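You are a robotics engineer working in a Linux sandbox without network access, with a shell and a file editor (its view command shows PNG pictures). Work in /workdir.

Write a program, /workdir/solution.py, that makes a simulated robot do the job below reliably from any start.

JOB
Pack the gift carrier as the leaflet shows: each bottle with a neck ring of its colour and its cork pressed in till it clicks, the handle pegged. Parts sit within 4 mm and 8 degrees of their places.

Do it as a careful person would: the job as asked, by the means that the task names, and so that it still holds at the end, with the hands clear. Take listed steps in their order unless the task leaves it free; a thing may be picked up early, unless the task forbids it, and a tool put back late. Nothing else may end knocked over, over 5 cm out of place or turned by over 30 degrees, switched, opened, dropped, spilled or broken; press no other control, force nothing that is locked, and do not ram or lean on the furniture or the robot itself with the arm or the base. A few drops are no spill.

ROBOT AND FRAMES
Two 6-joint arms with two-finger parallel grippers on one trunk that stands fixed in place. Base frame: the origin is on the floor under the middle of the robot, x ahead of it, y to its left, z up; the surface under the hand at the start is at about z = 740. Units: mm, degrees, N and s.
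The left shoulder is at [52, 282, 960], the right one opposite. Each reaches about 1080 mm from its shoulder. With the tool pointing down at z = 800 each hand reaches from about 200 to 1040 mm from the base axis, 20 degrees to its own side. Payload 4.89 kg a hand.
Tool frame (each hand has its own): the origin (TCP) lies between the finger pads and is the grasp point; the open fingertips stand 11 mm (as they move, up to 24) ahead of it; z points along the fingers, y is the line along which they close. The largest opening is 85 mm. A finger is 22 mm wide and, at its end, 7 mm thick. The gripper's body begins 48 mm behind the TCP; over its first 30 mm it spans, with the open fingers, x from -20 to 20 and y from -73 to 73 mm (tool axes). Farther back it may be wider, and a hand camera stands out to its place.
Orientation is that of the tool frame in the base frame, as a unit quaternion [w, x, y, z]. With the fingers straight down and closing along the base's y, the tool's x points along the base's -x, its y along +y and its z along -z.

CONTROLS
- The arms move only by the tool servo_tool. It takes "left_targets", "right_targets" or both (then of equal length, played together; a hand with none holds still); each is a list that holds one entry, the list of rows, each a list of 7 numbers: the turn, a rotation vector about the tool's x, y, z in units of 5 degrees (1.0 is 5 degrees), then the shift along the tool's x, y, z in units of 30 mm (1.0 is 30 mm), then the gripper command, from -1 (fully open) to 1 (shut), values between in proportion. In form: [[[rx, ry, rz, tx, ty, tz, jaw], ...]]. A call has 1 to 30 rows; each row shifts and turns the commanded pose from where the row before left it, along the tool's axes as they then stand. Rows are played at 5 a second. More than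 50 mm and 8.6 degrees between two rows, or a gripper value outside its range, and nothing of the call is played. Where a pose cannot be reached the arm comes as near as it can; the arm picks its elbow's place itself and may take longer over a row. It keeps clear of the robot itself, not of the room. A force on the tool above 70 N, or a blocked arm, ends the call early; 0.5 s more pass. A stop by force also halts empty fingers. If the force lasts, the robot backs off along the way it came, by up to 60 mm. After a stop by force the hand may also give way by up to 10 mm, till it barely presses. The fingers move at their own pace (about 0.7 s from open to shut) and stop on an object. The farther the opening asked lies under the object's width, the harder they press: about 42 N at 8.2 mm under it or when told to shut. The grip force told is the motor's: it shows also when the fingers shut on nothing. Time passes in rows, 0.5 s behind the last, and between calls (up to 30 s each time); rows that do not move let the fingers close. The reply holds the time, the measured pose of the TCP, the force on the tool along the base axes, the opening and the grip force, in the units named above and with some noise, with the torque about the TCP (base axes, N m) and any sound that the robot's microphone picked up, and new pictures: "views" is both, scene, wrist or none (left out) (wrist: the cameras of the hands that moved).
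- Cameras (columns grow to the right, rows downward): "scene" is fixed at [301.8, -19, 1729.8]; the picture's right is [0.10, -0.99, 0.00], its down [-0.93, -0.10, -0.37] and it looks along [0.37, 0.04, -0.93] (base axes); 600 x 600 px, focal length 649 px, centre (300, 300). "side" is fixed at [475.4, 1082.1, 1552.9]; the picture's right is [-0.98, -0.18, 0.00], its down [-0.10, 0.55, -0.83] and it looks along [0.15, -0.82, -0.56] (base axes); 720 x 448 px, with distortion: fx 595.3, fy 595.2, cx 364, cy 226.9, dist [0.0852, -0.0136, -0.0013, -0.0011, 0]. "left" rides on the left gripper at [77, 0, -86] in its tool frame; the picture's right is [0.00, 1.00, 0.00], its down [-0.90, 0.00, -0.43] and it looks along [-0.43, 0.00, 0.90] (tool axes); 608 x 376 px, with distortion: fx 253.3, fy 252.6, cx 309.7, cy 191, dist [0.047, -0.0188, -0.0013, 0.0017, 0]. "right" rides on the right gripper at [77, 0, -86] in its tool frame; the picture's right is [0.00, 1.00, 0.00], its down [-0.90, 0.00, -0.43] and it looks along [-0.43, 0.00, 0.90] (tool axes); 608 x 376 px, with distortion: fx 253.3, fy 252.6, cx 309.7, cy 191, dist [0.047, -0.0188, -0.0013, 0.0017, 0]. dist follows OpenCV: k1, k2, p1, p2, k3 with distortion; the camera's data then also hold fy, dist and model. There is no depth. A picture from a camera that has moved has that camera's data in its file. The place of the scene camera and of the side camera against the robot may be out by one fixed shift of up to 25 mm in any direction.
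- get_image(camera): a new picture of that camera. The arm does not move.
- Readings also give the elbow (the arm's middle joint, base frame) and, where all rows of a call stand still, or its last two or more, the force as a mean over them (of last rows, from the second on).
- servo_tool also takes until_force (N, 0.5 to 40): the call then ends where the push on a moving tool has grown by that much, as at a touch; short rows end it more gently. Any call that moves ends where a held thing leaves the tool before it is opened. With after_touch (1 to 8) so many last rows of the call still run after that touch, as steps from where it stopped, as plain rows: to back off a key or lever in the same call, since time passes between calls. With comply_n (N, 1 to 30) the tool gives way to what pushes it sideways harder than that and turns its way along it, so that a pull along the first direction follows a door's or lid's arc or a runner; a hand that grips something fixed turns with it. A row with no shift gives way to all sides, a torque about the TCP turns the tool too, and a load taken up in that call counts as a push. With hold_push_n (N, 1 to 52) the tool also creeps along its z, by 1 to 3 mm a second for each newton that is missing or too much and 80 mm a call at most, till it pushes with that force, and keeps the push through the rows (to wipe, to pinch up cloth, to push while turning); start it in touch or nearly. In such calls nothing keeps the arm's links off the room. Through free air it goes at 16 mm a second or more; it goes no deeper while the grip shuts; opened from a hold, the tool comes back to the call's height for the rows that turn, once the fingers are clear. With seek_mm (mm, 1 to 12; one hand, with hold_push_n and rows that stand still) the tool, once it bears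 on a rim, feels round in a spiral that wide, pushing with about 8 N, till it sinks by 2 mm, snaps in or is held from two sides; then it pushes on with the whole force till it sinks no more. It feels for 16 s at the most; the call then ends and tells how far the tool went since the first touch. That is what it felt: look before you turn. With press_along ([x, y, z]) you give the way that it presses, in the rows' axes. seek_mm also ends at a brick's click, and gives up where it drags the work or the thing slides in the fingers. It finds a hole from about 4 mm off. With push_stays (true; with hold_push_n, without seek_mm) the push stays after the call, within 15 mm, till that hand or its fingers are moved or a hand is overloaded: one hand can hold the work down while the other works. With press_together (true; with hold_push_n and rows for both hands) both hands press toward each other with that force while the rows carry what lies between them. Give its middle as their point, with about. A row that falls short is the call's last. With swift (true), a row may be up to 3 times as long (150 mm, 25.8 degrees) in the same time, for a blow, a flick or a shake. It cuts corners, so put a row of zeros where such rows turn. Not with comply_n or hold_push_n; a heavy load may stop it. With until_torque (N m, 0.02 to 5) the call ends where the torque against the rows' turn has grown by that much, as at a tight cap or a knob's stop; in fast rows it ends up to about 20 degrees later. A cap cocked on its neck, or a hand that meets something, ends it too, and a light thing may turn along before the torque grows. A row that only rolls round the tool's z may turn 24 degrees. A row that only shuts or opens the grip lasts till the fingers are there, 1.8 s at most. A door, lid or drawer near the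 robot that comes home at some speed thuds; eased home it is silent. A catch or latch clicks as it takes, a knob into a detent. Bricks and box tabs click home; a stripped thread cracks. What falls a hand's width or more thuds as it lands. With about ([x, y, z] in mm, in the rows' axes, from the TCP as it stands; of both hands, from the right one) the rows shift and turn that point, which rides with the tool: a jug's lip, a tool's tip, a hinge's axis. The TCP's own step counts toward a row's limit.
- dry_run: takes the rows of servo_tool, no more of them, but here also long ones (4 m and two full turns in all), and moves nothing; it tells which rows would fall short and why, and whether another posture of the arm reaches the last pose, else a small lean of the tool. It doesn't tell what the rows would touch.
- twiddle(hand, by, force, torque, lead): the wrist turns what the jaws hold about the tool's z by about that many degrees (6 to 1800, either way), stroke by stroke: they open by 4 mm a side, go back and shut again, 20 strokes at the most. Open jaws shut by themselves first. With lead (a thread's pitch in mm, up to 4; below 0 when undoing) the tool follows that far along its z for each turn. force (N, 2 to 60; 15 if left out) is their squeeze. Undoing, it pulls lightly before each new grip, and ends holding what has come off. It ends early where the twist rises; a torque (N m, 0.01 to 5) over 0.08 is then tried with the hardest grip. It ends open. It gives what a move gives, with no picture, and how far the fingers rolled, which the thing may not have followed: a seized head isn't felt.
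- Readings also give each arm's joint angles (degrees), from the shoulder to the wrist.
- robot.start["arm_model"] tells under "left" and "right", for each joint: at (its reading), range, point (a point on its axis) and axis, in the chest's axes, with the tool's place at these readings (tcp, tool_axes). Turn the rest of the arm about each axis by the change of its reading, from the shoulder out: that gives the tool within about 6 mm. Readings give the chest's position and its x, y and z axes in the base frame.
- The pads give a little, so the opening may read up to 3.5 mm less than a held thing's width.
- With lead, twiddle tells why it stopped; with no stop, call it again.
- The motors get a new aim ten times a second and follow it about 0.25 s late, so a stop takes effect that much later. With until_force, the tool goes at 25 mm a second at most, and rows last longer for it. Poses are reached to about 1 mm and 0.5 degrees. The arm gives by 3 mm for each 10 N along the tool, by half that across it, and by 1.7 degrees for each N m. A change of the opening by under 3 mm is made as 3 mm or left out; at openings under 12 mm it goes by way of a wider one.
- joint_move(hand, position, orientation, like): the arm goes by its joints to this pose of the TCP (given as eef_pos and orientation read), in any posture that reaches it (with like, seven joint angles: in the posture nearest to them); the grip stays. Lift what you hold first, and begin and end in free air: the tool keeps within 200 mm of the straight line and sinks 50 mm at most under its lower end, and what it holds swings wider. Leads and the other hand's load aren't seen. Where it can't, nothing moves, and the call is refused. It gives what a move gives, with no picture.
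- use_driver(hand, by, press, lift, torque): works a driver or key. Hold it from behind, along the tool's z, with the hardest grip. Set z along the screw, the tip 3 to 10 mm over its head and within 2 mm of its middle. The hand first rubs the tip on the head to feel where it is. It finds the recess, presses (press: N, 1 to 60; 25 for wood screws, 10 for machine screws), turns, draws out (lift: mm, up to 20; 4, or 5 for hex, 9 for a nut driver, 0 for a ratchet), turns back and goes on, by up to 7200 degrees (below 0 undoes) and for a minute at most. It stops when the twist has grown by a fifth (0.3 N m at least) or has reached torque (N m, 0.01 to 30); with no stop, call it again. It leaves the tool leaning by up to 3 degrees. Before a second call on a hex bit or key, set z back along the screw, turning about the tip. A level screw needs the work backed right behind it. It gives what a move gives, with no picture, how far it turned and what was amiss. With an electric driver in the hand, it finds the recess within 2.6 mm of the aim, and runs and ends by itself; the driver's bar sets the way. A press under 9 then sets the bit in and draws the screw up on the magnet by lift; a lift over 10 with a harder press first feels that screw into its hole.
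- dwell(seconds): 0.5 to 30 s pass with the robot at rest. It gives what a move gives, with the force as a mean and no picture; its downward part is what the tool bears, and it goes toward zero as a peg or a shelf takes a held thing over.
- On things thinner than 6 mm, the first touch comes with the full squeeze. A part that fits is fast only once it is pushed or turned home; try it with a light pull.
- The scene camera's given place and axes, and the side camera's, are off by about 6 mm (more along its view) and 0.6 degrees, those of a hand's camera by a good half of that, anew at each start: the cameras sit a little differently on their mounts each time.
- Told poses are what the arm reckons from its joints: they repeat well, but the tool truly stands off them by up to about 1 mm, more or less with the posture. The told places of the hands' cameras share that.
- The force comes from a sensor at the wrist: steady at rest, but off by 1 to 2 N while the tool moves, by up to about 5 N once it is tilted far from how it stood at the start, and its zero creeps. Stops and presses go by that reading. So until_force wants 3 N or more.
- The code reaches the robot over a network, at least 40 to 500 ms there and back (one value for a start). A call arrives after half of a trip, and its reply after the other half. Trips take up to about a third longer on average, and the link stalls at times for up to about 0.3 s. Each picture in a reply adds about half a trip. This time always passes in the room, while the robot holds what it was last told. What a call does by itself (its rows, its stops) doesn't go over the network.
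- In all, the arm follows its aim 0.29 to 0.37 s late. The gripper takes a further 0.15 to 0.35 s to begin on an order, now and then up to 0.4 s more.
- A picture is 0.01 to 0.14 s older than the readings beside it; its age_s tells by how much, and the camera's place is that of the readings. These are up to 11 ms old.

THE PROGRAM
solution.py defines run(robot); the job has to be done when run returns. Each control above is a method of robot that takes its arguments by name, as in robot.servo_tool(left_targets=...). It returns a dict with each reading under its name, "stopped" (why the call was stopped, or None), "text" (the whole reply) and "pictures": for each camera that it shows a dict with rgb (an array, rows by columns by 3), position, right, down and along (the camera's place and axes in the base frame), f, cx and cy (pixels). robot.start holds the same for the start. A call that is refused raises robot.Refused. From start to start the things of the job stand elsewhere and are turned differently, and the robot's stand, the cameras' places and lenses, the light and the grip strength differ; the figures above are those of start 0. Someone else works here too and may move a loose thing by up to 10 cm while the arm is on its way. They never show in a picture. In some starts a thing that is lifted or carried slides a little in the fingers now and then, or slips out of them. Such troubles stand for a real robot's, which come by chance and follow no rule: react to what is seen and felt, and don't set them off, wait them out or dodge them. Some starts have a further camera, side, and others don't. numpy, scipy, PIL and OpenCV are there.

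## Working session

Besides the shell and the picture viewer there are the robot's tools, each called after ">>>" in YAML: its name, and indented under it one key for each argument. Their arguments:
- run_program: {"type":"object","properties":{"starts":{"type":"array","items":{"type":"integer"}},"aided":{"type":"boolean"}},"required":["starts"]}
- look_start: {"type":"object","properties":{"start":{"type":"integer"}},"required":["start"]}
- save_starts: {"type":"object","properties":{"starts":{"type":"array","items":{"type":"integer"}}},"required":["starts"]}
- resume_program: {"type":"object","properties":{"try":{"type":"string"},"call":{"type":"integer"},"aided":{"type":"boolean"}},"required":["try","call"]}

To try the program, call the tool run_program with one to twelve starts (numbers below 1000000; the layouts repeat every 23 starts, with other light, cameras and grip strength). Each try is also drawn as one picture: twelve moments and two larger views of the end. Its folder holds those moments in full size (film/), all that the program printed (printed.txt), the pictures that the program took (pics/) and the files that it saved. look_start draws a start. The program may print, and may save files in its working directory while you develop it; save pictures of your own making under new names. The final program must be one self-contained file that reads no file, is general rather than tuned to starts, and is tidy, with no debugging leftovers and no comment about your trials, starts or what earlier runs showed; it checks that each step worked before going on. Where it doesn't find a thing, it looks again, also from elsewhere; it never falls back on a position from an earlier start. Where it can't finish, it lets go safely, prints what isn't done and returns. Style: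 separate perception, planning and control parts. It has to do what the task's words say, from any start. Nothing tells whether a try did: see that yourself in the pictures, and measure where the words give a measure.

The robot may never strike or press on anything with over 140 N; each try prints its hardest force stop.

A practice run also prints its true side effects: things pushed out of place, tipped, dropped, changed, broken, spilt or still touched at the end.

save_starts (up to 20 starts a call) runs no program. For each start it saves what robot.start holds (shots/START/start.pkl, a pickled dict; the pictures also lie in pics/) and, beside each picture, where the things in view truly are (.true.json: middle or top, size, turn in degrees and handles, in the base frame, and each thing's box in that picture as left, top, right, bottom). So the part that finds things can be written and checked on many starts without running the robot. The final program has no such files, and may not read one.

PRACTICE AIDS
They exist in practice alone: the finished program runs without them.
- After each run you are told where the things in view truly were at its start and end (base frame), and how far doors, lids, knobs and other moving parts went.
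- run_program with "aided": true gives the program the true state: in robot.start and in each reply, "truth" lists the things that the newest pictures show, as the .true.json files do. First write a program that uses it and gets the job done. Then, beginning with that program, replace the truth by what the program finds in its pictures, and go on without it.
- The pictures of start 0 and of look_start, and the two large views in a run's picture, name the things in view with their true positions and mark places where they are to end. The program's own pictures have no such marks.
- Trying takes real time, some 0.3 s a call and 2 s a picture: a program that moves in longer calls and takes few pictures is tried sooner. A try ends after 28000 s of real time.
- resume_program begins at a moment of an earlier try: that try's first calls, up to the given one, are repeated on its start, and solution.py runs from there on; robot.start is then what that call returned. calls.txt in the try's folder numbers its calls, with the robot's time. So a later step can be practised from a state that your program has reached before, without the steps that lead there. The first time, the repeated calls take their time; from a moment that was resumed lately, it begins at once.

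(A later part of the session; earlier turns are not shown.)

```bash
cd /workdir; cat src/f_job.py
```

```text
# ======================================================================================
# The job
# ======================================================================================

SURVEY = [(480, 380, 15), (720, 400, 20), (850, 270, 0), (780, 230, -80), (780, 70, -15), (620, 60, 70), (520, 70, -10)]
SURVEY_HEIGHT = 1040.0
CENTRING_TOLERANCE = 0.9
MOST_TRIES = 5
SEEN_EDGE_ON = (*DIVIDERS, BAR)


def probes(kind):
    """Changes of a part's pose with which to try its seat, the likeliest first."""
    if kind.is_round:
        offsets = np.vstack([np.zeros(3), circle(2.0, count=6), circle(3.8, count=10), circle(5.6, count=14)])
    else:
        offsets = sorted(itertools.product(np.arange(-2.4, 2.5, 0.8), (-1.0, 0.0, 1.0), [0.0]),
                         key=lambda offset: np.hypot(offset[0], 1.7 * offset[1]))
    return [pose(offset) for offset in offsets]


def bar_probes(is_entering):
    """The same for the bar: it is shifted before the first slot, and swung about that once it is in."""
    steps = [(0, 0), (0, 1), (0, -1), (1, 0), (-1, 0), (0, 2), (0, -2)]
    return [shift(0, 2 * y, 2 * z) if is_entering else turn("y", 1.3 * z) @ turn("z", 1.3 * y) for y, z in steps]


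class Job:
    def __init__(self, robot):
        self.hands = {name: Hand(robot, name) for name in ARMS}
        self.scene = Scene()
        self.chance, self.attempt = np.random.default_rng(0), None

    # ---- Getting about ----

    def held_by(self, hand):
        return next((thing for thing in self.scene.things if thing.holder is hand), None)

    def bulk(self, hand):
        """Points over the hand and what it holds, and the terrain that they have to stay clear of."""
        load, points = self.held_by(hand), hand_points(round(hand.width))
        if load:
            points = np.vstack([points, apply(load.seat, thing_points(load.kind))])
        return points, Terrain(self.scene, load)

    def move(self, hand, goal):
        if max(separation(hand.aim, hand.arm.within_reach(goal))) < 2:
            return
        route = plan_route(hand.arm, hand.aim, goal, *self.bulk(hand))
        if route is None:
            raise Setback(f"there is no route for the {hand.name} hand")
        for frames in route:
            hand.fly(frames)

    def go(self, hand, goal):
        """Moves one hand, once the other is out of its way."""
        for other in self.hands.values():
            if other is not hand:
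                self.move(other, other.arm.parking)
        self.move(hand, goal)

    def approach(self, hand, goal):
        """The same for the pose from which a step begins; it is noted in case the step fails."""
        self.attempt = hand.arm, goal
        self.go(hand, goal)
        hand.check_arrival(goal)

    # ---- Looking ----

    def viewpoints(self, scatter=0.0):
        """Hands and poses from which, all together, the whole table shows."""
        spots = np.array(SURVEY) + scatter * self.chance.uniform(-1, 1, (len(SURVEY), 3)) * (60, 60, 50)
        return [(hand, shift(x, y * hand.arm.side, SURVEY_HEIGHT) @ turn("z", yaw * hand.arm.side) @ DOWN)
                for hand in self.hands.values() for x, y, yaw in spots]

    def views_from(self, viewpoints):
        """A view from each of the viewpoints that can be reached."""
        for hand, frame in viewpoints:
            load, (points, terrain) = self.held_by(hand), self.bulk(hand)
            frame = raised(frame, terrain.rise(frame, points, TRAVEL_HEIGHT))
            if plan_route(hand.arm, hand.aim, frame, points, terrain) is not None:
                self.go(hand, frame)
                if not load and hand.opening < FULL_OPENING:
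                    hand.set_opening(FULL_OPENING)
                view = hand.look()
                if load:
                    view.blind |= grown(view.silhouette([load]), 6)
                yield view

    def survey(self):
        """Looks over the whole table, and again from elsewhere till the carrier and the rack are found."""
        views = []
        for hand in self.hands.values():
            hand.fly([raised(hand.aim, max(0.0, SURVEY_HEIGHT + 20 - hand.aim[2, 3])), hand.arm.parking])
        for scatter in (0.0, 1.0, 1.0):
            views += self.views_from(self.viewpoints(scatter))
            self.scene.first_survey(views)
            if self.scene.carrier.is_found and self.scene.rack.is_found:
                return self.scene.tell_dividers_apart(views)
        raise Setback("the carrier or the rack of dividers cannot be found")

    def find_missing(self):
        """Looks for what is missing, first near where it was last, then all over and from elsewhere."""
        for scatter in (0.0, 1.0):
            spots = [thing.last_pose[:3, 3] for thing in self.scene.missing if thing.last_pose is not None]
            viewpoints, views = self.viewpoints(scatter), []
            if spots:
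                viewpoints.sort(key=lambda viewpoint: np.linalg.norm(viewpoint[1][:3, 3] - spots[0]))
            for view in self.views_from(viewpoints):
                views.append(view)
                self.scene.review(view)
                if len(views) % 3 == 0 or len(views) == len(viewpoints):
                    self.scene.search(views, self.scene.missing)
                    if not self.scene.missing:
                        return
            for thing in self.scene.missing if self.scene.board.is_found else ():
                if thing.kind.is_small and self.scene.find_on_board(thing, views):
                    return self.fish_out(thing)

    def watch(self, thing, view):
        """Fits a thing anew in a view; it is a setback if the thing is gone or has moved far."""
        root, before = thing, thing.pose
        while root.holder is not None:
            root = root.holder
        if not self.scene.refit(thing, view):
            self.scene.forget(root)
            raise Setback(f"the {root} is not where it was")
        distance, angle = separation(before, thing.pose)
        if distance > 8 or angle > 10:
            raise Setback(f"the {root} has moved")

    # ---- Taking a part ----

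    def grasp(self, thing, leg):
        """Comes down on a part, looking twice on the way, and shuts the fingers on it."""
        hand, width, missing = self.hands[leg.hand], leg.width, self.scene.missing
        self.approach(hand, raised(thing.pose @ leg.take, leg.lift))
        hand.set_opening(width + leg.gap)
        view = hand.look()
        self.watch(thing, view)
        self.scene.review(view)
        if self.scene.missing != missing:
            raise Setback(f"the {self.scene.missing[0]} is not where it was")
        hand.fly([raised(thing.pose @ leg.take, height) for height in (leg.lift, LOOK_HEIGHT)])
        self.watch(thing, hand.look())
        tool = thing.pose @ leg.take
        hand.fly([raised(tool, LOOK_HEIGHT - 5)])
        if hand.feel(tool):
            if hand.pose[2, 3] > tool[2, 3] + 3:
                raise Setback(f"the fingers met something on the way to the {thing}")
            hand.fly([raised(hand.aim, 1)])
        hand.set_opening(0)
        felt_width = hand.width
        if abs(felt_width - width) > max(2.0, 0.15 * width):
            hand.set_opening(width + leg.gap)
            hand.fly([raised(hand.aim, LOOK_HEIGHT)], 15)
            if thing.kind is BAR and thing.holder is None and abs(felt_width - BAR_THICKNESS) < 2:
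                thing.put(thing.pose @ BAR_ON_ITS_SIDE)
                raise Setback(f"the {thing} lies on its side")
            if not thing.is_packed:
                self.scene.forget(thing)
            raise Setback(f"the fingers missed the {thing}")
        thing.holder, thing.seat = hand, between_pads(thing, hand.pose, leg.take)
        thing.width, thing.tries, thing.seat_below = width, 0, None

    def take(self, thing, leg):
        self.grasp(thing, leg)
        thing.holder.fly([raised(thing.holder.aim, 20)], 8)

    def check_grip(self, thing):
        if thing.holder.width < 0.6 * thing.width:
            thing.seat_below = seat_below(thing, self.scene)
            self.scene.forget(thing)
            raise Setback(f"the {thing} has slipped out of the fingers")

    def inspect(self, thing):
        """Shows a held part to the other hand's camera. Returns whether it has slid in the fingers."""
        hand = thing.holder
        other = next(other for other in self.hands.values() if other is not hand)
        self.go(hand, hand.arm.showing(hand.aim))
        other.set_opening(FULL_OPENING)
        self.move(other, other.arm.watching)
        views = [other.look(), hand.look()]
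        self.check_grip(thing)
        return self.scene.fit_from_both_hands(thing, views)

    # ---- Leaving a part ----

    def sight(self, thing, station):
        """Looks how the part sits in the hand and where its place is. Returns the tool's poses for the way there."""
        view = thing.holder.look()
        self.check_grip(thing)
        if self.scene.fit_in_hand(thing, view):
            raise Setback(f"the {thing} has slid in the fingers")
        if station.holder:
            self.watch(station.holder, view)
        return station.present_way() @ inverse(thing.seat)

    def leave(self, thing, leg):
        """Carries a held part to the leg's end, and lets go of it there."""
        hand, station = thing.holder, leg.end
        thing.seat, thing.tries = thing.seat @ leg.take @ inverse(leg.leave), thing.tries + 1
        self.approach(hand, raised(station.present_way()[0] @ inverse(thing.seat), leg.hover))
        tools = self.sight(thing, station)
        hand.fly([raised(tools[0], leg.hover), raised(tools[0], min(leg.hover, station.headroom))])
        is_level = not is_above(station.way[-2], station.pose)
        for stage in range(1 if is_level else len(tools) - 1):
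            if hand.feel(tools[stage], step=5 if stage == 0 else 3):
                raise Setback(f"the {thing} met something on the way to its place")
            tools = self.sight(thing, station)
            hand.fly([tools[stage]], 2)
        hand.heard = ""
        (self.thread if is_level else self.lower)(thing, station)
        self.release(thing, station)

    def lower(self, thing, station):
        """Lowers a part into its seat; where it lands on an edge, it is lifted and tried a little aside."""
        hand, (above, seat) = thing.holder, station.present_way()[-2:]
        tolerance = 0.0 if station.drop else 0.35 * (above[2, 3] - seat[2, 3])
        for attempt, probe in enumerate(probes(thing.kind)[:7 if thing.tries == 1 else None]):
            tool = seat @ probe @ inverse(thing.seat)
            if attempt:
                hand.fly([raised(hand.aim, 2.5), raised(tool, hand.aim[2, 3] + 2.5 - tool[2, 3])], 3)
            has_landed = hand.feel(raised(tool, 0 if station.drop else -3), step=1.5)
            if not has_landed or station.holder is None or thing.pose[2, 3] - seat[2, 3] < tolerance:
                return
        raise Setback(f"the {thing} does not go into its place")

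    def thread(self, bar, station):
        """Pushes the bar through the one slot and into the other; after a setback it is drawn out again."""
        hand = bar.holder
        free, trail = hand.resting_force(), [hand.aim]
        try:
            for stage in range(1, len(station.way)):
                self.push_on(bar, station, stage, free)
                trail.append(hand.aim)
        except Setback:
            if bar.holder is hand:
                hand.follow(trail[::-1], 4)
            raise

    def push_on(self, bar, station, stage, free):
        """One stage of that. The probe that got through, and any sideways force, tell how the bar truly sits."""
        hand = bar.holder
        for probe in bar_probes(stage < 3)[:1 if bar.tries == 1 else None]:
            way = station.present_way()
            start, end = way[stage - 1:stage + 1] @ probe @ inverse(bar.seat)
            hand.fly([start], 2)
            if not hand.push(end, free):
                pressure = (hand.force - free) @ way[stage][:3, :3] * (0, 1, 1)
                ease = 0.4 * (pressure - pressure.clip(-0.4, 0.4))
                bar.seat = inverse(moved(end, way[stage][:3, :3] @ ease.clip(-1, 1))) @ way[stage]
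                return
            self.check_grip(bar)
            hand.fly([start], 3)
            self.watch(station.holder, hand.look())
        raise Setback(f"the {bar} does not go through its slots")

    def release(self, thing, station):
        hand, seat = thing.holder, raised(station.present_way()[-1], -station.drop)
        offset = thing.pose[:3, 3] - seat[:3, 3]
        hand.set_opening(thing.width + RELEASE_GAP)
        thing.put(moved(seat, offset.clip(-1.5, 1.5) * (1, 1, 0)), station.holder)
        thing.is_secured = "snap" in hand.heard
        hand.fly([raised(hand.aim, LOOK_HEIGHT)], 15)
        view = hand.look()
        if thing.holder and not self.scene.shows(thing, view):
            self.go(hand, plan_looking(thing, self.scene, hand))
            view = hand.look()
        self.watch(thing, view)
        if thing.holder and not self.scene.confirm_seat(thing, view):
            raise Setback(f"the {thing} is not where it was left")

    def set_down(self, thing):
        """Lowers a held part, however it sits in the fingers, over a free spot as far as it goes, and lets go."""
        hand = thing.holder
        tool = plan_setting_down(thing, self.scene)
        self.go(hand, raised(tool, LOOK_HEIGHT))
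        hand.feel(raised(tool, -6), step=3)
        hand.set_opening(thing.width + RELEASE_GAP)
        self.scene.forget(thing)
        hand.fly([backed_off(hand.aim), raised(backed_off(hand.aim), LOOK_HEIGHT)], 8)

    def carry(self, thing, leg=None):
        """Takes a held part along the leg; without one, or after a slide, to the best place for the grip as it is."""
        if (leg is None or thing.kind in SEEN_EDGE_ON) and self.inspect(thing):
            leg = None
        leg = leg or thing.tries < MOST_TRIES and plan_leaving(thing, self.scene, may_pack=thing.tries < 3)
        return self.leave(thing, leg) if leg else self.set_down(thing)

    # ---- Getting at a part that has fallen ----

    def fish_out(self, thing):
        """Pinches a part that no proper grip can take and sets it down on a free spot; failing that, drags it."""
        plan = plan_fishing(thing, self.scene)
        if plan is None:
            return self.drag_out(thing)
        place, stance = plan
        hand, tool = self.hands[stance.hand], place @ stance.pose
        self.approach(hand, raised(tool, stance.lift))
        hand.set_opening(stance.opening)
        hand.feel(raised(tool, -1))
        hand.set_opening(0)
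        thing.put(moved(thing.pose, -apply(inverse(hand.pose), thing.middle)[1] * hand.pose[:3, 1]), hand)
        thing.width, thing.tries = max(hand.width, 5.0), MOST_TRIES
        hand.fly([raised(hand.aim, 20)], 8)
        self.check_grip(thing)
        self.set_down(thing)

    def drag_out(self, thing):
        """Slides a part that lies too close to other things into the open, with the fingertips on its top."""
        plan = plan_dragging(thing, self.scene)
        if plan:
            spot, way, stance = plan
            hand, tool = self.hands[stance.hand], spot @ stance.pose
            hand.set_opening(0)
            self.approach(hand, raised(tool, stance.lift))
            hand.fly([raised(tool, LOOK_HEIGHT)])
            if hand.feel(raised(tool, -4)) and hand.pose[2, 3] < tool[2, 3] + 7:
                hand.wipe(way)
            hand.fly([raised(hand.aim, LOOK_HEIGHT)], 10)
        self.scene.forget(thing)
        if not plan:
            raise Setback(f"the {thing} cannot be reached")

    # ---- Bringing a part home ----

    def press_in(self, cork):
        """Presses a cork, which stands in its bottle, with the shut fingertips till it clicks."""
        stance = plan_pressing(cork, self.scene)
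        if stance is None:
            raise Setback(f"the {cork} cannot be reached to press it")
        hand, tips = self.hands[stance.hand], stance.pose
        hand.set_opening(0)
        self.approach(hand, raised(cork.pose @ tips, LOOK_HEIGHT))
        self.watch(cork, hand.look())
        tool = cork.pose @ tips
        hand.fly([raised(tool, LOOK_HEIGHT), raised(tool, 10)], 10)
        cork.is_secured = hand.press_down(10 + 22)
        hand.fly([raised(tool, LOOK_HEIGHT)], 10)
        if not cork.is_secured:
            raise Setback(f"the {cork} has not clicked")

    def centre(self, bar):
        """Slides the bar along its slots till there is room for a peg at both ends."""
        leg, carrier = plan_centring(bar, self.scene), self.scene.carrier
        if leg is None:
            raise Setback(f"the {bar} cannot be reached to centre it")
        self.grasp(bar, leg)
        hand, place = bar.holder, carrier.pose
        try:
            for _ in range(3):
                view = hand.look()
                self.scene.fit_in_hand(bar, view)
                self.watch(carrier, view)
                place = carrier.pose
                excess = apply(inverse(place), bar.middle)[0]
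                if abs(excess) < 0.6 or hand.feel(moved(hand.aim, -excess * place[:3, 0]), 6, step=2):
                    break
        finally:
            excess = apply(inverse(place), bar.middle)[0]
            hand.set_opening(bar.width + RELEASE_GAP)
            bar.holder, bar.seat = carrier, shift(excess) @ leg.end.seats[-1]
        hand.fly([raised(hand.aim, LOOK_HEIGHT)], 15)
        self.watch(bar, hand.look())
        bar.is_secured = abs(bar.seat[0, 3]) < CENTRING_TOLERANCE

    # ---- The steps of the leaflet ----

    def advance(self, parts):
        """Takes one of the parts that are still waiting one leg farther, or home."""
        for thing in parts:
            if isinstance(thing.holder, Hand):
                self.check_grip(thing)
        if self.scene.missing:
            self.find_missing()
        if not self.scene.carrier.is_found:
            raise Setback("the carrier cannot be found")
        waiting = [thing for thing in parts if not thing.is_home]
        for thing in waiting:
            if isinstance(thing.holder, Hand):
                return self.carry(thing)
            if thing.is_packed:
                return self.press_in(thing) if thing.kind is CORK else self.centre(thing)
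        for thing in waiting:
            legs = thing.is_found and plan_packing(thing, self.scene)
            if legs:
                self.take(thing, legs[0])
                return self.carry(thing, legs[0])
        for thing in waiting:
            if not thing.is_found:
                raise Setback(f"the {thing} cannot be found")
            if thing.holder is None:
                return self.fish_out(thing)
            raise Setback(f"the {thing} cannot be reached")

    def pack(self, kind):
        """Packs all the parts of a kind. A way that fails after another has is shunned from then on."""
        parts, has_failed = self.scene.of(kind), False
        for _ in range(10 + 4 * len(parts)):
            try:
                self.advance(parts)
                has_failed = False
            except Setback as setback:
                print(f"Setback: {setback}.")
                if has_failed and self.attempt:
                    self.scene.shunned.append(self.attempt)
                has_failed, self.attempt = True, None
            if all(thing.is_home for thing in parts):
                return
        raise Setback(f"the step with the {kind.name} keeps failing")

    def withdraw(self):
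        """Lets go of whatever is still held, and takes the hands away."""
        for hand in sorted(self.hands.values(), key=lambda hand: self.held_by(hand) is None):
            try:
                if self.held_by(hand):
                    self.set_down(self.held_by(hand))
                self.move(hand, hand.arm.parking)
            except Setback as setback:
                print(f"Setback: {setback}.")

    def report(self):
        undone = [str(thing) for kind in PACKING_ORDER for thing in self.scene.of(kind) if not thing.is_home]
        print(f"Not packed: {', '.join(undone)}." if undone else "The carrier is packed.")


def run(robot):
    job = Job(robot)
    try:
        job.survey()
        for kind in PACKING_ORDER:
            job.pack(kind)
    except Setback as setback:
        print(f"Giving up: {setback}.")
    finally:
        job.withdraw()
        job.report()
```

```bash
cd /workdir; for s in 121 126; do echo == $s; grep -n -i -E "confirm|Setback|share" runs/031_start$s/log.txt | cut -c1-220; done; ls runs/031_start128; cat dev/e12.py; cat mk.sh
```

```text
== 121
27:>>> Setback: the slot-up divider does not go into its place.
42:    confirm slot-up divider False share 1.00 [0.11, 0.56]
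43:>>> Setback: the slot-up divider is not where it was left.
63:    confirm slot-up divider True share 1.00 [0.55, 0.57]
82:    confirm slot-down divider True share 0.78 [0.63, 0.62]
== 126
24:    confirm slot-up divider False share 1.00 [0.09, 0.68]
25:>>> Setback: the slot-up divider is not where it was left.
45:    confirm slot-up divider True share 1.00 [0.5, 0.5]
64:    confirm slot-down divider True share 0.96 [0.8, 0.8]
calls.txt
film
film.png
log.pkl
log.txt
pics
printed.txt
solution.py
# the first try puts the slot-up divider beside its rails, unknown to the model
PACKING_ORDER=(LOWER_DIVIDER,UPPER_DIVIDER)
_lo=Job.lower; DONE=[]
def _lower(s,t,st):
    if t.kind is LOWER_DIVIDER and not DONE and st.holder is s.scene.carrier:
        DONE.append(1); h=t.holder; off=10.5*t.pose[:3,1]; P=t.pose
        h.fly([moved(h.aim,off)],3); t.put(P,h)
    return _lo(s,t,st)
Job.lower=_lower
cat src/[a-f]_*.py dev/debug.py $1 > solution.py && python3 -m py_compile solution.py
```

```bash
cd /workdir; cat src/c_perception.py
```

```text
# ======================================================================================
# Perception
# ======================================================================================

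CAMERA_MOUNT = shift(77, 0, -86) @ turn("y", -25.5) @ turn("z", 90)

# Least warmth (log red over blue, against the table's) and range of hue (0 yellow to 1 red).
COLOURS = {"yellow": (0.5, -0.3, 0.34), "brass": (0.5, 0.05, 0.48), "light wood": (0.5, 0.27, 0.56),
           "dark wood": (0.36, 0.42, 0.76), "wood": (0.4, 0.27, 0.76), "red": (0.28, 0.72, 1.8),
           "paper": (0.17, -0.2, 1.0)}

# How far a pose may be off before it is fitted: shifts along and turns about x, y and z.
AT_REST = (1.5, 1.5, 0.3, 0.05, 0.05, 1.5)
ON_TABLE = (8, 8, 0.3, 0.05, 0.05, 8)
ON_TABLE_WIDE = (22, 22, 0.3, 0.05, 0.05, 16)
FALLEN = (4, 1.5, 1.5, 0.3, 0.3, 0.5)
BESIDE_RAILS = (0.8, 18, 0.3, 3, 0.1, 8)
HELD = (0.6, 0.3, 0.3, 0.15, 0.3, 0.15)
SLID = (7, 0.3, 8, 0.15, 8, 0.15)
HELD_FROM_ASIDE = (2, 0.3, 2, 0.15, 0.7, 0.15)
SLID_FROM_ASIDE = (12, 0.3, 20, 0.15, 18, 0.15)
PLAY = {BOTTLE: (2, 2, 0.15, 0.2, 0.2, 0.1), RING: (2.5, 2.5, 0.5, 0.3, 0.3, 0.1), BAR: (8, 0.4, 0.3, 0.1, 0.1, 0.2)}
LEAST_PLAY = (0.8, 0.8, 0.3, 0.3, 0.1, 0.3)


class Camera:
    """A hand camera: its lens, and its true place on the tool as far as it is known."""

    def __init__(self, picture):
        self.mount = CAMERA_MOUNT
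        self.focal = np.array([picture["f"], picture.get("fy", picture["f"])], float)
        self.centre = np.array([picture["cx"], picture["cy"]], float) - 0.5
        self.size = picture["rgb"].shape[1::-1]
        matrix = np.array([[self.focal[0], 0, self.centre[0]], [0, self.focal[1], self.centre[1]], [0, 0, 1]])
        distortion = np.array(picture.get("dist", np.zeros(5)), float)
        self.maps = cv2.initUndistortRectifyMap(matrix, distortion, None, matrix, self.size, cv2.CV_32FC1)
        self.outside = np.any([(m < 1) | (m > size - 2) for m, size in zip(self.maps, self.size)], axis=0)

    def pixels(self, points):
        return points[..., :2] / np.maximum(points[..., 2:], 1.0) * self.focal + self.centre

    def silhouette(self, bodies, frame):
        """The pixels that these bodies cover when they have this pose in the camera's frame."""
        mask = np.zeros(self.size[::-1], np.uint8)
        for body in bodies:
            corners = apply(frame, body.corners)
            front, back = corners[corners[:, 2] > 15], corners[corners[:, 2] <= 15]
            if len(front):
                way = back[None] - front[:, None]
                cuts = front[:, None] + way * (15 - front[:, None, 2:]) / way[..., 2:]
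                outline = np.round(4 * self.pixels(np.vstack([front, cuts.reshape(-1, 3)]))).astype(np.int32)
                cv2.fillConvexPoly(mask, cv2.convexHull(outline), 1, shift=2)
        return mask > 0


def grown(mask, pixels):
    disc = cv2.getStructuringElement(cv2.MORPH_ELLIPSE, (2 * pixels + 1, 2 * pixels + 1))
    return cv2.dilate(mask.astype(np.uint8), disc) > 0


class View:
    """One picture of a hand camera, freed of distortion, with the tool's pose and opening."""

    def __init__(self, camera, rgb, tool, width):
        self.camera, self.tool, self.gripper = camera, tool, gripper_shape(round(min(width, 86.0), 1))
        straight = cv2.remap(rgb.astype(np.float32), *camera.maps, cv2.INTER_CUBIC, borderMode=cv2.BORDER_REPLICATE)
        self.image = cv2.GaussianBlur(straight, (0, 0), 0.7).clip(0)
        self.last_evidence = {}

    @property
    def pose(self):
        return self.tool @ self.camera.mount

    def project(self, points):
        return self.camera.pixels(apply(inverse(self.pose), points))

    def silhouette(self, things):
        masks = [self.camera.silhouette(thing.kind.shape.bodies, inverse(self.pose) @ thing.pose) for thing in things]
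        return np.any(masks, axis=0) if masks else np.zeros_like(self.camera.outside)

    @cached_property
    def blind(self):
        fingers = self.camera.silhouette(self.gripper.bodies, inverse(self.camera.mount))
        return grown(fingers, 4) | self.camera.outside

    def free(self, things):
        """The pixels that neither the fingers nor these things take up."""
        return ~(self.blind | grown(self.silhouette(things), 2))

    @cached_property
    def tones(self):
        """Warmth, hue and brightness of each pixel, measured against the table, which is the coolest large thing."""
        logs = np.log(self.image + 8)
        warmth = logs[..., 0] - logs[..., 2]
        table = ~self.blind & (warmth < np.percentile(warmth[~self.blind], 10) + 0.2)
        logs = logs - np.median(logs[table], axis=0)
        warmth = logs[..., 0] - logs[..., 2]
        return warmth, (logs[..., 0] - logs[..., 1]) / np.maximum(warmth, 0.1), logs[..., 1]

    def evidence(self, colour):
        """Per pixel: 1 where it has this colour, -1 where it is bare table, a little below 0 elsewhere."""
        if colour not in self.last_evidence:
            warmth, hue, brightness = self.tones
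            least, low, high = COLOURS[colour]
            match = np.clip((warmth - least) / 0.16 + 0.5, 0, 1) * (hue > low) * (hue < high)
            if colour == "paper":
                match = match * (brightness > -0.5) * (warmth < 0.75)
            bare = np.clip((0.28 - warmth) / 0.12, 0, 1)
            self.last_evidence = {colour: (match - (1 - match) * (0.3 + 0.7 * bare)).astype(np.float32)}
        return self.last_evidence[colour]

    def in_line(self, thing, others):
        """Those of the others that lie near the line of sight to the thing, before or behind it."""
        eye = self.pose[:3, 3]
        sight = unit(thing.middle - eye)
        return [other for other in others if other is not thing and np.linalg.norm(np.cross(other.middle - eye, sight))
                < other.kind.shape.radius + thing.kind.shape.radius + 8]

    def edges(self, thing, others):
        """The edge points of the thing that nothing hides, with their directions and their share of all."""
        frame, eye = thing.pose, self.pose[:3, 3]
        points, directions = thing.kind.shape.edges(apply(inverse(frame), eye))
        points, directions = apply(frame, points), directions @ frame[:3, :3].T
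        pixels = self.project(points)
        seen = np.all((pixels > 6) & (pixels < np.array(self.camera.size) - 7), axis=1)
        blockers = [(other.kind.shape, other.pose, -0.35) for other in self.in_line(thing, others)]
        for shape, place, margin in [(self.gripper, self.tool, 1.0)] + blockers:
            local = inverse(place)
            seen[seen] = ~shape.hides(apply(local, points[seen]), apply(local, eye), margin)
        return points[seen], directions[seen], seen.sum() / max(len(seen), 1)

    @cached_property
    def gradients(self):
        return [cv2.Sobel(self.image, -1, *order) / 8 for order in ((1, 0), (0, 1))]

    def contrast(self, pixels, along):
        """From 0 to 1: how clear an edge that runs along these directions the picture has at these pixels."""
        right, down = (cv2.remap(gradient, pixels.astype(np.float32), None, cv2.INTER_LINEAR)
                       for gradient in self.gradients)
        across, lengthwise = (np.linalg.norm(right * x[:, None] + down * y[:, None], axis=-1)
                              for x, y in ((-along[:, 1], along[:, 0]), along.T))
        strength = (across - lengthwise).clip(0)
        return strength / (strength + 8)

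    def match(self, points, directions, reach):
        """For edge points in the camera's frame: the nearest edge in the picture, its normal and its weight."""
        start = self.camera.pixels(points)
        along = self.camera.pixels(points + 0.5 * directions) - start
        long_enough, along = np.linalg.norm(along, axis=1) > 0.04, unit(along)
        normals = along[:, ::-1] * (-1, 1)
        steps = np.arange(-reach - 1, reach + 1.01, 0.25)
        profile = 0
        for beside in (-1, 0, 1):
            spots = ((start + beside * along)[:, None] + steps[:, None] * normals[:, None]).astype(np.float32)
            profile = profile + cv2.remap(self.image, spots, None, cv2.INTER_CUBIC, borderMode=cv2.BORDER_REPLICATE) / 3
        slope = np.linalg.norm(profile[:, 4:] - profile[:, :-4], axis=2)
        before, here, after, steps = slope[:, :-4], slope[:, 2:-2], slope[:, 4:], steps[4:-4]
        peaks = here * ((here >= slope[:, 1:-3]) & (here > slope[:, 3:-1]) & (here > 4))
        best = np.arange(len(points)), np.argmax(np.sqrt(peaks) * np.exp(-0.5 * (steps / reach) ** 2), axis=1)
        bend = np.minimum(before[best] - 2 * here[best] + after[best], -1e-6)
        offsets = steps[best[1]] + np.clip(0.25 * (before[best] - after[best]) / bend, -0.3, 0.3)
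        return start + offsets[:, None] * normals, normals, np.minimum(peaks[best] / 16, 1) * long_enough


# ---- Fitting models to the edges in pictures ----

@dataclass
class Sighting:
    """Edge points seen in a view. place(values) is their frame in the camera's; it depends on these unknowns."""
    view: View
    points: np.ndarray
    directions: np.ndarray
    place: object
    unknowns: list

    def match(self, values, reach):
        frame = self.place(values)
        self.targets, self.normals, self.weights = self.view.match(
            apply(frame, self.points), self.directions @ frame[:3, :3].T, reach)

    def pixels(self, values):
        return self.view.camera.pixels(apply(self.place(values), self.points))

    def errors(self, values):
        return ((self.pixels(values) - self.targets) * self.normals).sum(axis=1)

    def contrast(self, changes):
        """The contrast summed over the edge points, for each of these changes of their frame."""
        frame, camera, every = self.place(np.zeros(6)), self.view.camera, len(self.points) // 120 + 1
        points, frames = self.points[::every], (frame @ changes).astype(np.float32)
        steps = camera.pixels(apply(frame, points + self.directions[::every])) - camera.pixels(apply(frame, points))
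        pixels = camera.pixels(points.astype(np.float32) @ frames[:, :3, :3].swapaxes(1, 2) + frames[:, None, :3, 3])
        lengths = every * np.linalg.norm(steps, axis=1)
        return self.view.contrast(pixels, unit(steps).astype(np.float32)) @ lengths, lengths.sum()


def support(sightings, values):
    """How well the edge points lie on edges of the pictures, from 0 to 1."""
    shares = [np.zeros(3)]
    for sighting in sightings:
        sighting.match(values, 2.0)
        shares.append(sighting.weights * np.exp(-(sighting.errors(values) / 0.8) ** 2))
    return float(np.concatenate(shares).mean())


def adjust(sightings, sigmas, reaches, start=None):
    """Robust least squares over the unknowns; the edges are sought anew within each of the reaches (pixels)."""
    sigmas = np.asarray(sigmas, float)
    values = np.zeros(len(sigmas)) if start is None else np.array(start, float)
    for reach in reaches:
        slopes = []
        for sighting in sightings:
            sighting.match(values, reach)
            errors = sighting.errors(values)
            trials = values + 0.01 * np.eye(len(values))[sighting.unknowns]
            slopes.append(np.stack([(sighting.errors(trial) - errors) / 0.01 for trial in trials], axis=1))
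        for _ in range(3):
            normal, gradient = np.diag(sigmas ** -2), values / sigmas ** 2
            for sighting, slope in zip(sightings, slopes):
                errors = sighting.errors(values)
                weights = sighting.weights / (1 + (3 * errors / reach) ** 2) ** 2
                normal[np.ix_(sighting.unknowns, sighting.unknowns)] += slope.T @ (slope * weights[:, None])
                gradient[sighting.unknowns] += slope.T @ (weights * errors)
            values = values - np.linalg.solve(normal, gradient)
    return values


def scan(sightings, sigmas):
    """Tries a grid of shifts and turns within the sigmas. Returns the one that lays the points best on edges."""
    rates = np.max([[np.linalg.norm(sighting.pixels(trial) - sighting.pixels(0 * trial), axis=1).mean()
                     for trial in np.eye(6)] for sighting in sightings], axis=0) + 1e-3
    step = 0.7
    while np.prod(2 * (sigmas * rates // step) + 1) > 5000:
        step *= 1.1
    trials = np.array(list(itertools.product(*[np.arange(-count, count + 1) for count in sigmas * rates // step])))
    trials *= step / rates
    changes = np.tile(np.eye(4), (len(trials), 1, 1))
    changes[:, :3, :3], changes[:, :3, 3] = Rotation.from_rotvec(trials[:, 3:], degrees=True).as_matrix(), trials[:, :3]
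    contrasts, lengths = zip(*[sighting.contrast(changes) for sighting in sightings])
    return trials[np.argmax(sum(contrasts) / sum(lengths) - 0.02 * ((trials / sigmas) ** 2).sum(axis=1))]


def fit(group, views, others, sigmas, axes=None):
    """Moves the first thing of a group, which holds the others, onto its edges. Returns the support."""
    thing = group[0]
    pivot = pose(thing.middle) if axes is None else axes
    sightings, unknowns = [], list(range(6))
    for view, member in itertools.product(views, group):
        points, directions, _ = view.edges(member, others + group)
        if len(points) >= 4:
            sightings.append(Sighting(view, apply(inverse(pivot), points), directions @ pivot[:3, :3],
                                      lambda values, seen=inverse(view.pose) @ pivot: seen @ nudge(values), unknowns))
    if not sightings:
        return 0.0
    values = adjust(sightings, sigmas, (2, 1.5, 1.5), scan(sightings, np.array(sigmas)))
    thing.put(pivot @ nudge(values) @ inverse(pivot) @ thing.pose, thing.holder)
    return support(sightings, values)


def finger_sighting(view, first):
    """The edges of the pads, for the six unknowns of the camera's mount from this one on."""
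    shape, mount = view.gripper, view.camera.mount
    return Sighting(view, shape.points, shape.directions,
                    lambda values: inverse(mount @ nudge(values[first:first + 6])), list(range(first, first + 6)))


def seat_camera(views):
    """Finds roughly where a camera sits on its tool, from the fingers in its pictures."""
    sightings = [finger_sighting(view, 0) for view in views]
    starts = itertools.product(range(-8, 9, 2), range(-8, 9, 2), range(-12, 13, 4), [0], [0], [0])
    results = [adjust(sightings, (6, 6, 9, 0.01, 0.01, 0.01), (4, 2), start) for start in starts]
    camera = views[0].camera
    camera.mount = camera.mount @ nudge(max(results, key=lambda values: support(sightings, values)))


def calibrate(views, marks, things):
    """Refines the cameras' mounts and the poses of the marks, which are things on the table, all together."""
    cameras = list(dict.fromkeys(view.camera for view in views))
    sigmas = [1.5, 1.5, 1.5, 0.5, 0.5, 0.5] * len(cameras) + list(ON_TABLE) * len(marks)
    sightings = []
    for view in views:
        own, jitter = 6 * cameras.index(view.camera), len(sigmas)
        sigmas += [0.4, 0.4, 0.4, 0.04, 0.04, 0.04]
< truncated lines 286-367 >
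...kernel, spin, kernel.shape),
                                         borderType=cv2.BORDER_CONSTANT) / len(layers)
        best_yaw[score > best] = yaw
        best = np.maximum(best, score)
    peaks = (best == ndimage.maximum_filter(best, int(radius / cell) | 1)) & (best > 0.1)
    peaks[peaks] = table.distance(points[peaks]) < -15 - radius / 4
    order = np.argsort(-best[peaks])[:count]
    return [pose(point) @ turn("z", yaw) @ rest for point, yaw in zip(points[peaks][order], best_yaw[peaks][order])]


def agreement(group, views, others):
    """How well the group's outline fits its colour in the pictures (0 to 1), and in how many it shows."""
    total, seen = 0.0, 0.0
    for view in views:
        inside = np.any([view.camera.silhouette(coloured_bodies(member.kind), inverse(view.pose) @ member.pose)
                         for member in group], axis=0)
        if inside.any():
            free = view.free([other for other in view.in_line(group[0], others) if other not in group])
            band = grown(inside, 5) & ~grown(view.silhouette(group), 1) & free
            evidence = view.evidence(group[0].colour)
            share = (inside & free).sum() / inside.sum()
            if share > 0.2 and band.any():
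                total += share * ((evidence[inside & free].mean() + 1) / 2 - evidence[band].clip(0).mean())
                seen += share
    return total / max(seen, 1e-6), seen


@dataclass
class Finding:
    """A fitted pose: the support that its edges have, how well its colour agrees, and in how many views it shows."""
    pose: np.ndarray
    edges: float
    colour: float
    seen: float

    @property
    def merit(self):
        return self.colour + 0.6 * self.edges if self.seen else 1.7 * self.edges


# ---- The scene ----

INVENTORY = [(LEAFLET, 1), (CARRIER, 1), (BOARD, 1), (RACK, 1), (BOTTLE, 2), (BAR, 1), (RING, 2), (CORK, 4), (PEG, 2)]
LEAST_AGREEMENT, LEAST_SUPPORT, SURE_MERIT = 0.42, 0.42, 1.0
LEAST_GAIN, SURE_GAIN, LEAST_ODDNESS = 0.15, 0.3, 0.35


class Scene:
    """All the things of the job, and the means to find them and to keep their poses true.

    shunned holds arms and tool poses with which steps have failed.
    """

    def __init__(self):
        self.inventory = [Thing(kind, colour) for kind, count in INVENTORY for colour in kind.colours
                          for _ in range(count)]
        self.carrier, self.rack, self.board = (self.of(kind)[0] for kind in (CARRIER, RACK, BOARD))
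        self.table, self.shunned = None, []
        self.inventory += [Thing(kind, "dark wood", seat, self.rack)
                           for kind, seat in zip(DIVIDERS, RACK_SEATS)]

    @property
    def things(self):
        return [thing for thing in self.inventory if thing.is_found]

    @property
    def missing(self):
        return [thing for thing in self.inventory if thing.seat is None]

    def of(self, kind):
        return [thing for thing in self.inventory if thing.kind is kind]

    def without(self, *left_out):
        return [thing for thing in self.things if thing not in left_out]

    def group(self, thing):
        """The thing with the dividers that stand in it."""
        return [thing] + [other for other in self.inventory if other.holder is thing is self.rack]

    def forget(self, thing):
        thing.last_pose, thing.seat, thing.holder = thing.pose, None, None

    def try_pose(self, thing, frame, views, sigmas):
        """Fits a thing on the table from this pose on. Returns the outcome."""
        thing.put(frame)
        if thing.kind.is_round and abs(frame[2, 2]) > 0.9:
            sigmas = sigmas[:5] + (0.05,)
        edges = fit(self.group(thing), views, self.things, sigmas)
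        return Finding(thing.pose, edges, *agreement(self.group(thing), views, self.things))

    def best_pose(self, thing, frame, views):
        """The best fit on the table near this pose; in doubt it seeks wider, and tries how else the thing can lie."""
        findings = [self.try_pose(thing, frame, views, ON_TABLE)]
        if findings[0].merit < SURE_MERIT:
            findings.append(self.try_pose(thing, frame, views, ON_TABLE_WIDE))
        best = max(findings, key=lambda finding: finding.merit)
        if thing.kind is BOARD or thing.kind in DIVIDERS and abs(frame[2, 2]) < 0.9:
            middle = pose(apply(best.pose, thing.kind.shape.middle))
            turned = middle @ turn("z", 180) @ inverse(middle) @ best.pose
            findings.append(self.try_pose(thing, turned, views, ON_TABLE))
        elif thing.kind.is_small and best.colour > 0.25:
            findings += self.other_rests(thing, best, views)
        return max(findings, key=lambda finding: finding.merit + 0.07 * (abs(finding.pose[2, 2] - frame[2, 2]) < 0.1))

    def other_rests(self, thing, found, views):
        """Fits of a small part that rests otherwise than found. One view can't tell on which end it stands."""
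        is_standing, is_single = abs(found.pose[2, 2]) > 0.9, len(views) == 1
        rests = thing.kind.rests
        if is_standing and (found.colour > 0.7 if is_single else found.edges > 0.6):
            rests = [rest for rest in rests if not is_single and rest[2, 2] * found.pose[2, 2] < -0.9]
        middle = apply(found.pose, thing.kind.shape.middle)
        spot = shift(*middle[:2], TABLE) @ turn("z", heading(found.pose[:3, 1]) - 90)
        near = sorted(views, key=lambda view: np.linalg.norm(view.pose[:3, 3] - spot[:3, 3]))[:4]
        rough = [self.try_pose(thing, spot @ turn("z", yaw) @ rest, near, ON_TABLE[:5] + (16,))
                 for rest in rests for yaw in thing.kind.yaws(rest, 30)]
        return [self.try_pose(thing, finding.pose, views, ON_TABLE)
                for finding in sorted(rough, key=lambda finding: -finding.merit)[:3]]

    def find_in_seat(self, thing, views):
        """Looks whether a part that has slipped out of the fingers sits in the seat that was below it."""
        if thing.seat_below:
            thing.holder, thing.seat = thing.seat_below
            views = [view for view in views if thing.is_found and self.shows(thing, view)]
            if views and self.fit_in_seat(thing, views, FALLEN) > LEAST_SUPPORT:
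                thing.seat_below = None
            else:
                thing.holder = thing.seat = None
        return thing.is_found

    def find_on_board(self, thing, views):
        """Looks for a small part where the top of the board is least like its wood; how it lies stays open."""
        spots = level_grid(np.arange(-92, 93, 2.0), np.arange(-38, 39, 2.0), BOARD_TOP)
        points, masks = apply(self.board.pose, spots), [view.free(self.without(self.board)) for view in views]
        tones = np.dstack([fused(views, pictures, masks, points) for pictures in zip(*(view.tones for view in views))])
        oddness = np.linalg.norm(tones - np.median(tones, axis=(0, 1)), axis=-1)
        for mark in BOARD_MARKS:
            middle = mark[1:].mean(axis=0)
            oddness[np.linalg.norm(spots - middle, axis=-1) < np.linalg.norm(mark[0] - middle) + 3] = 0
        oddness = ndimage.gaussian_filter(oddness, 3, mode="constant")
        if oddness.max() > LEAST_ODDNESS:
            labels = ndimage.label(oddness > oddness.max() / 2)[0]
            thing.put(pose(points[labels == labels.flat[oddness.argmax()]].mean(axis=0)))
        return thing.is_found

    def search(self, views, wanted):
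        """Looks in the views for these things, in their order."""
        wanted = [thing for thing in wanted if not self.find_in_seat(thing, views)]
        for _, alike in itertools.groupby(wanted, lambda thing: (thing.kind, thing.colour)):
            alike, known, frames = list(alike), self.things, []
            first = alike[0]
            for rest in first.kind.rests:
                if abs(rest[2, 2]) > 0.9 or not first.kind.is_small:
                    first.put(rest)
                    likely = likely_poses(self.group(first), views, known, self.table, len(alike) + 1)
                    frames += [frame for frame in likely
                               if not first.kind.is_small or all(separation(frame, other)[0] > 30 for other in frames)]
            findings = [self.best_pose(first, frame, views) for frame in frames]
            first.seat = None
            for finding in sorted(findings, key=lambda finding: -finding.merit):
                if alike:
                    alike[0].put(finding.pose)
                    colour, seen = agreement(self.group(alike[0]), views, self.things)
                    if colour > LEAST_AGREEMENT and seen > 0.7:
                        alike.pop(0).turn_as_before()
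                    else:
                        alike[0].seat = None

    def first_survey(self, views):
        """Calibrates the cameras on the fingers, the carrier and the board, and finds everything else."""
        for camera in dict.fromkeys(view.camera for view in views):
            seat_camera([view for view in views if view.camera is camera][:2])
        self.table = table_top(views)
        self.search(views, [thing for thing in self.missing if thing.kind in (LEAFLET, CARRIER, BOARD)])
        marks = [thing for thing in self.things if thing.kind in (CARRIER, BOARD)]
        for _ in range(2):
            calibrate(views, marks, self.things)
        self.search(views, self.missing)

    def tell_dividers_apart(self, views):
        """Decides which of the dividers in the rack has its slot upward."""
        dividers, merits = self.group(self.rack)[1:], []
        for seats in (RACK_SEATS, RACK_SEATS[::-1]):
            for divider, seat in zip(dividers, seats):
                divider.seat = seat
            edges = sum(fit([divider], views, self.things, (1.5, 1.5, 0.15, 0.3, 0.3, 0.5)) for divider in dividers)
            merits.append((edges, [divider.seat for divider in dividers]))
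        for divider, seat in zip(dividers, max(merits, key=lambda merit: merit[0])[1]):
            divider.seat = seat

    def shows(self, thing, view):
        """Whether enough of the thing lies open to the view to tell where it is."""
        points, _, share = view.edges(thing, self.things)
        return share > 0.3 or thing is self.carrier and len(points) > 80

    def share_open(self, thing, eye):
        """The share of the thing's edges that no other thing hides from this eye."""
        points = apply(thing.pose, thing.kind.shape.edges(apply(inverse(thing.pose), eye))[0])
        hidden = [other.kind.shape.hides(apply(inverse(other.pose), points), apply(inverse(other.pose), eye))
                  for other in self.without(thing)]
        return 1 - np.any(hidden, axis=0).mean()

    def locate(self, thing, view):
        """Fits a thing that stands on the table anew. Returns whether it is still there."""
        thing.last_pose = thing.pose
        if not self.shows(thing, view):
            return True
        unmoved = self.try_pose(thing, thing.last_pose, [view], AT_REST)
        finding, least = self.best_pose(thing, thing.last_pose, [view]), LEAST_AGREEMENT
        if finding.merit < unmoved.merit + 0.04:
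            finding, least = unmoved, LEAST_AGREEMENT / 2
        is_there = finding.edges > LEAST_SUPPORT or finding.colour > least and thing is not self.carrier
        thing.put(finding.pose if is_there else thing.last_pose)
        return is_there

    def refit(self, thing, view):
        """Fits a thing anew, after what it sits in. Returns whether that which stands on the table is still there."""
        if thing.holder is None:
            return self.locate(thing, view)
        is_there = self.refit(thing.holder, view)
        if is_there and self.shows(thing, view):
            self.fit_in_seat(thing, [view])
        return is_there

    def fit_in_seat(self, thing, views, play=None):
        play = play or (LEAST_PLAY if thing.is_secured else PLAY.get(thing.kind, LEAST_PLAY))
        return fit([thing], views, self.things, play, thing.pose @ pose(thing.kind.shape.middle))

    def confirm_seat(self, thing, view):
        """Returns whether a part may well be in its seat. If not, it is forgotten, or found beside its rails."""
        if view.edges(thing, self.things)[2] < 0.6:
            return True
        in_seat, seat = self.fit_in_seat(thing, [view]), thing.seat
        if thing.kind in DIVIDERS and thing.holder is self.carrier:
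            beside = self.fit_in_seat(thing, [view], BESIDE_RAILS)
            if beside > max(in_seat + 0.15, LEAST_SUPPORT) and separation(seat, thing.seat)[0] > 4:
                thing.put(thing.pose)
                return False
            thing.seat = seat
        if in_seat < 0.17:
            thing.seat_below = thing.holder, seat
            self.forget(thing)
        return thing.is_found

    def review(self, view):
        """Forgets the place of each thing on the table that this view shows to be gone."""
        for thing in self.things:
            if thing.holder is None and thing.kind is not LEAFLET:
                colour, seen = agreement(self.group(thing), [view], self.things)
                near = np.linalg.norm(thing.middle - view.pose[:3, 3]) < 420
                if near and seen > 0.8 and colour < 0.2 and not self.locate(thing, view):
                    self.forget(thing)

    def fit_in_hand(self, thing, view):
        """Finds how a thing sits between the fingers. Returns whether it seems to have slid.

        A change of size alone is no proof of that, since a dim rim makes a thing look smaller.
        """
        if not self.shows(thing, view):
            return False
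        pads = view.tool @ shift(z=finger_tip(thing.width) - 6)
        steady = fit([thing], [view], self.things, HELD, pads)
        seat, before = thing.seat, apply(thing.pose, thing.kind.shape.corners)
        gain = fit([thing], [view], self.things, SLID, pads) - steady
        across = np.cross(apply(thing.pose, thing.kind.shape.corners) - before, unit(before - view.pose[:3, 3]))
        gain *= np.linalg.norm(across, axis=1).max() > 1.8
        if gain < SURE_GAIN:
            thing.seat = seat
        return gain > (LEAST_GAIN if thing.tries < 2 else SURE_GAIN)

    def fit_from_both_hands(self, thing, views):
        """The same with a view of the other hand too, which shows the plane that a thing can slide in."""
        hand, seat, before = thing.holder, thing.seat, apply(thing.pose, thing.kind.shape.corners)
        others = self.things + [Thing(Kind("hand", gripper_shape(round(hand.width, 1)), ()), "black", hand.pose)]
        pads = hand.pose @ shift(z=finger_tip(thing.width) - 6)
        steady, _, _, slid = (fit([thing], views, others, sigmas, pads)
                              for sigmas in (HELD_FROM_ASIDE, SLID_FROM_ASIDE, SLID, HELD_FROM_ASIDE))
        way = np.linalg.norm(apply(thing.pose, thing.kind.shape.corners) - before, axis=1).max()
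        if slid > max(steady + (-0.03 if way > 3 else 0.08), 0.3):
            return True
        thing.seat = seat
        return False
```

```bash
cd /workdir; sh mk.sh; rm -rf src_032; cp -r src src_032
```

```text
(no output)
```

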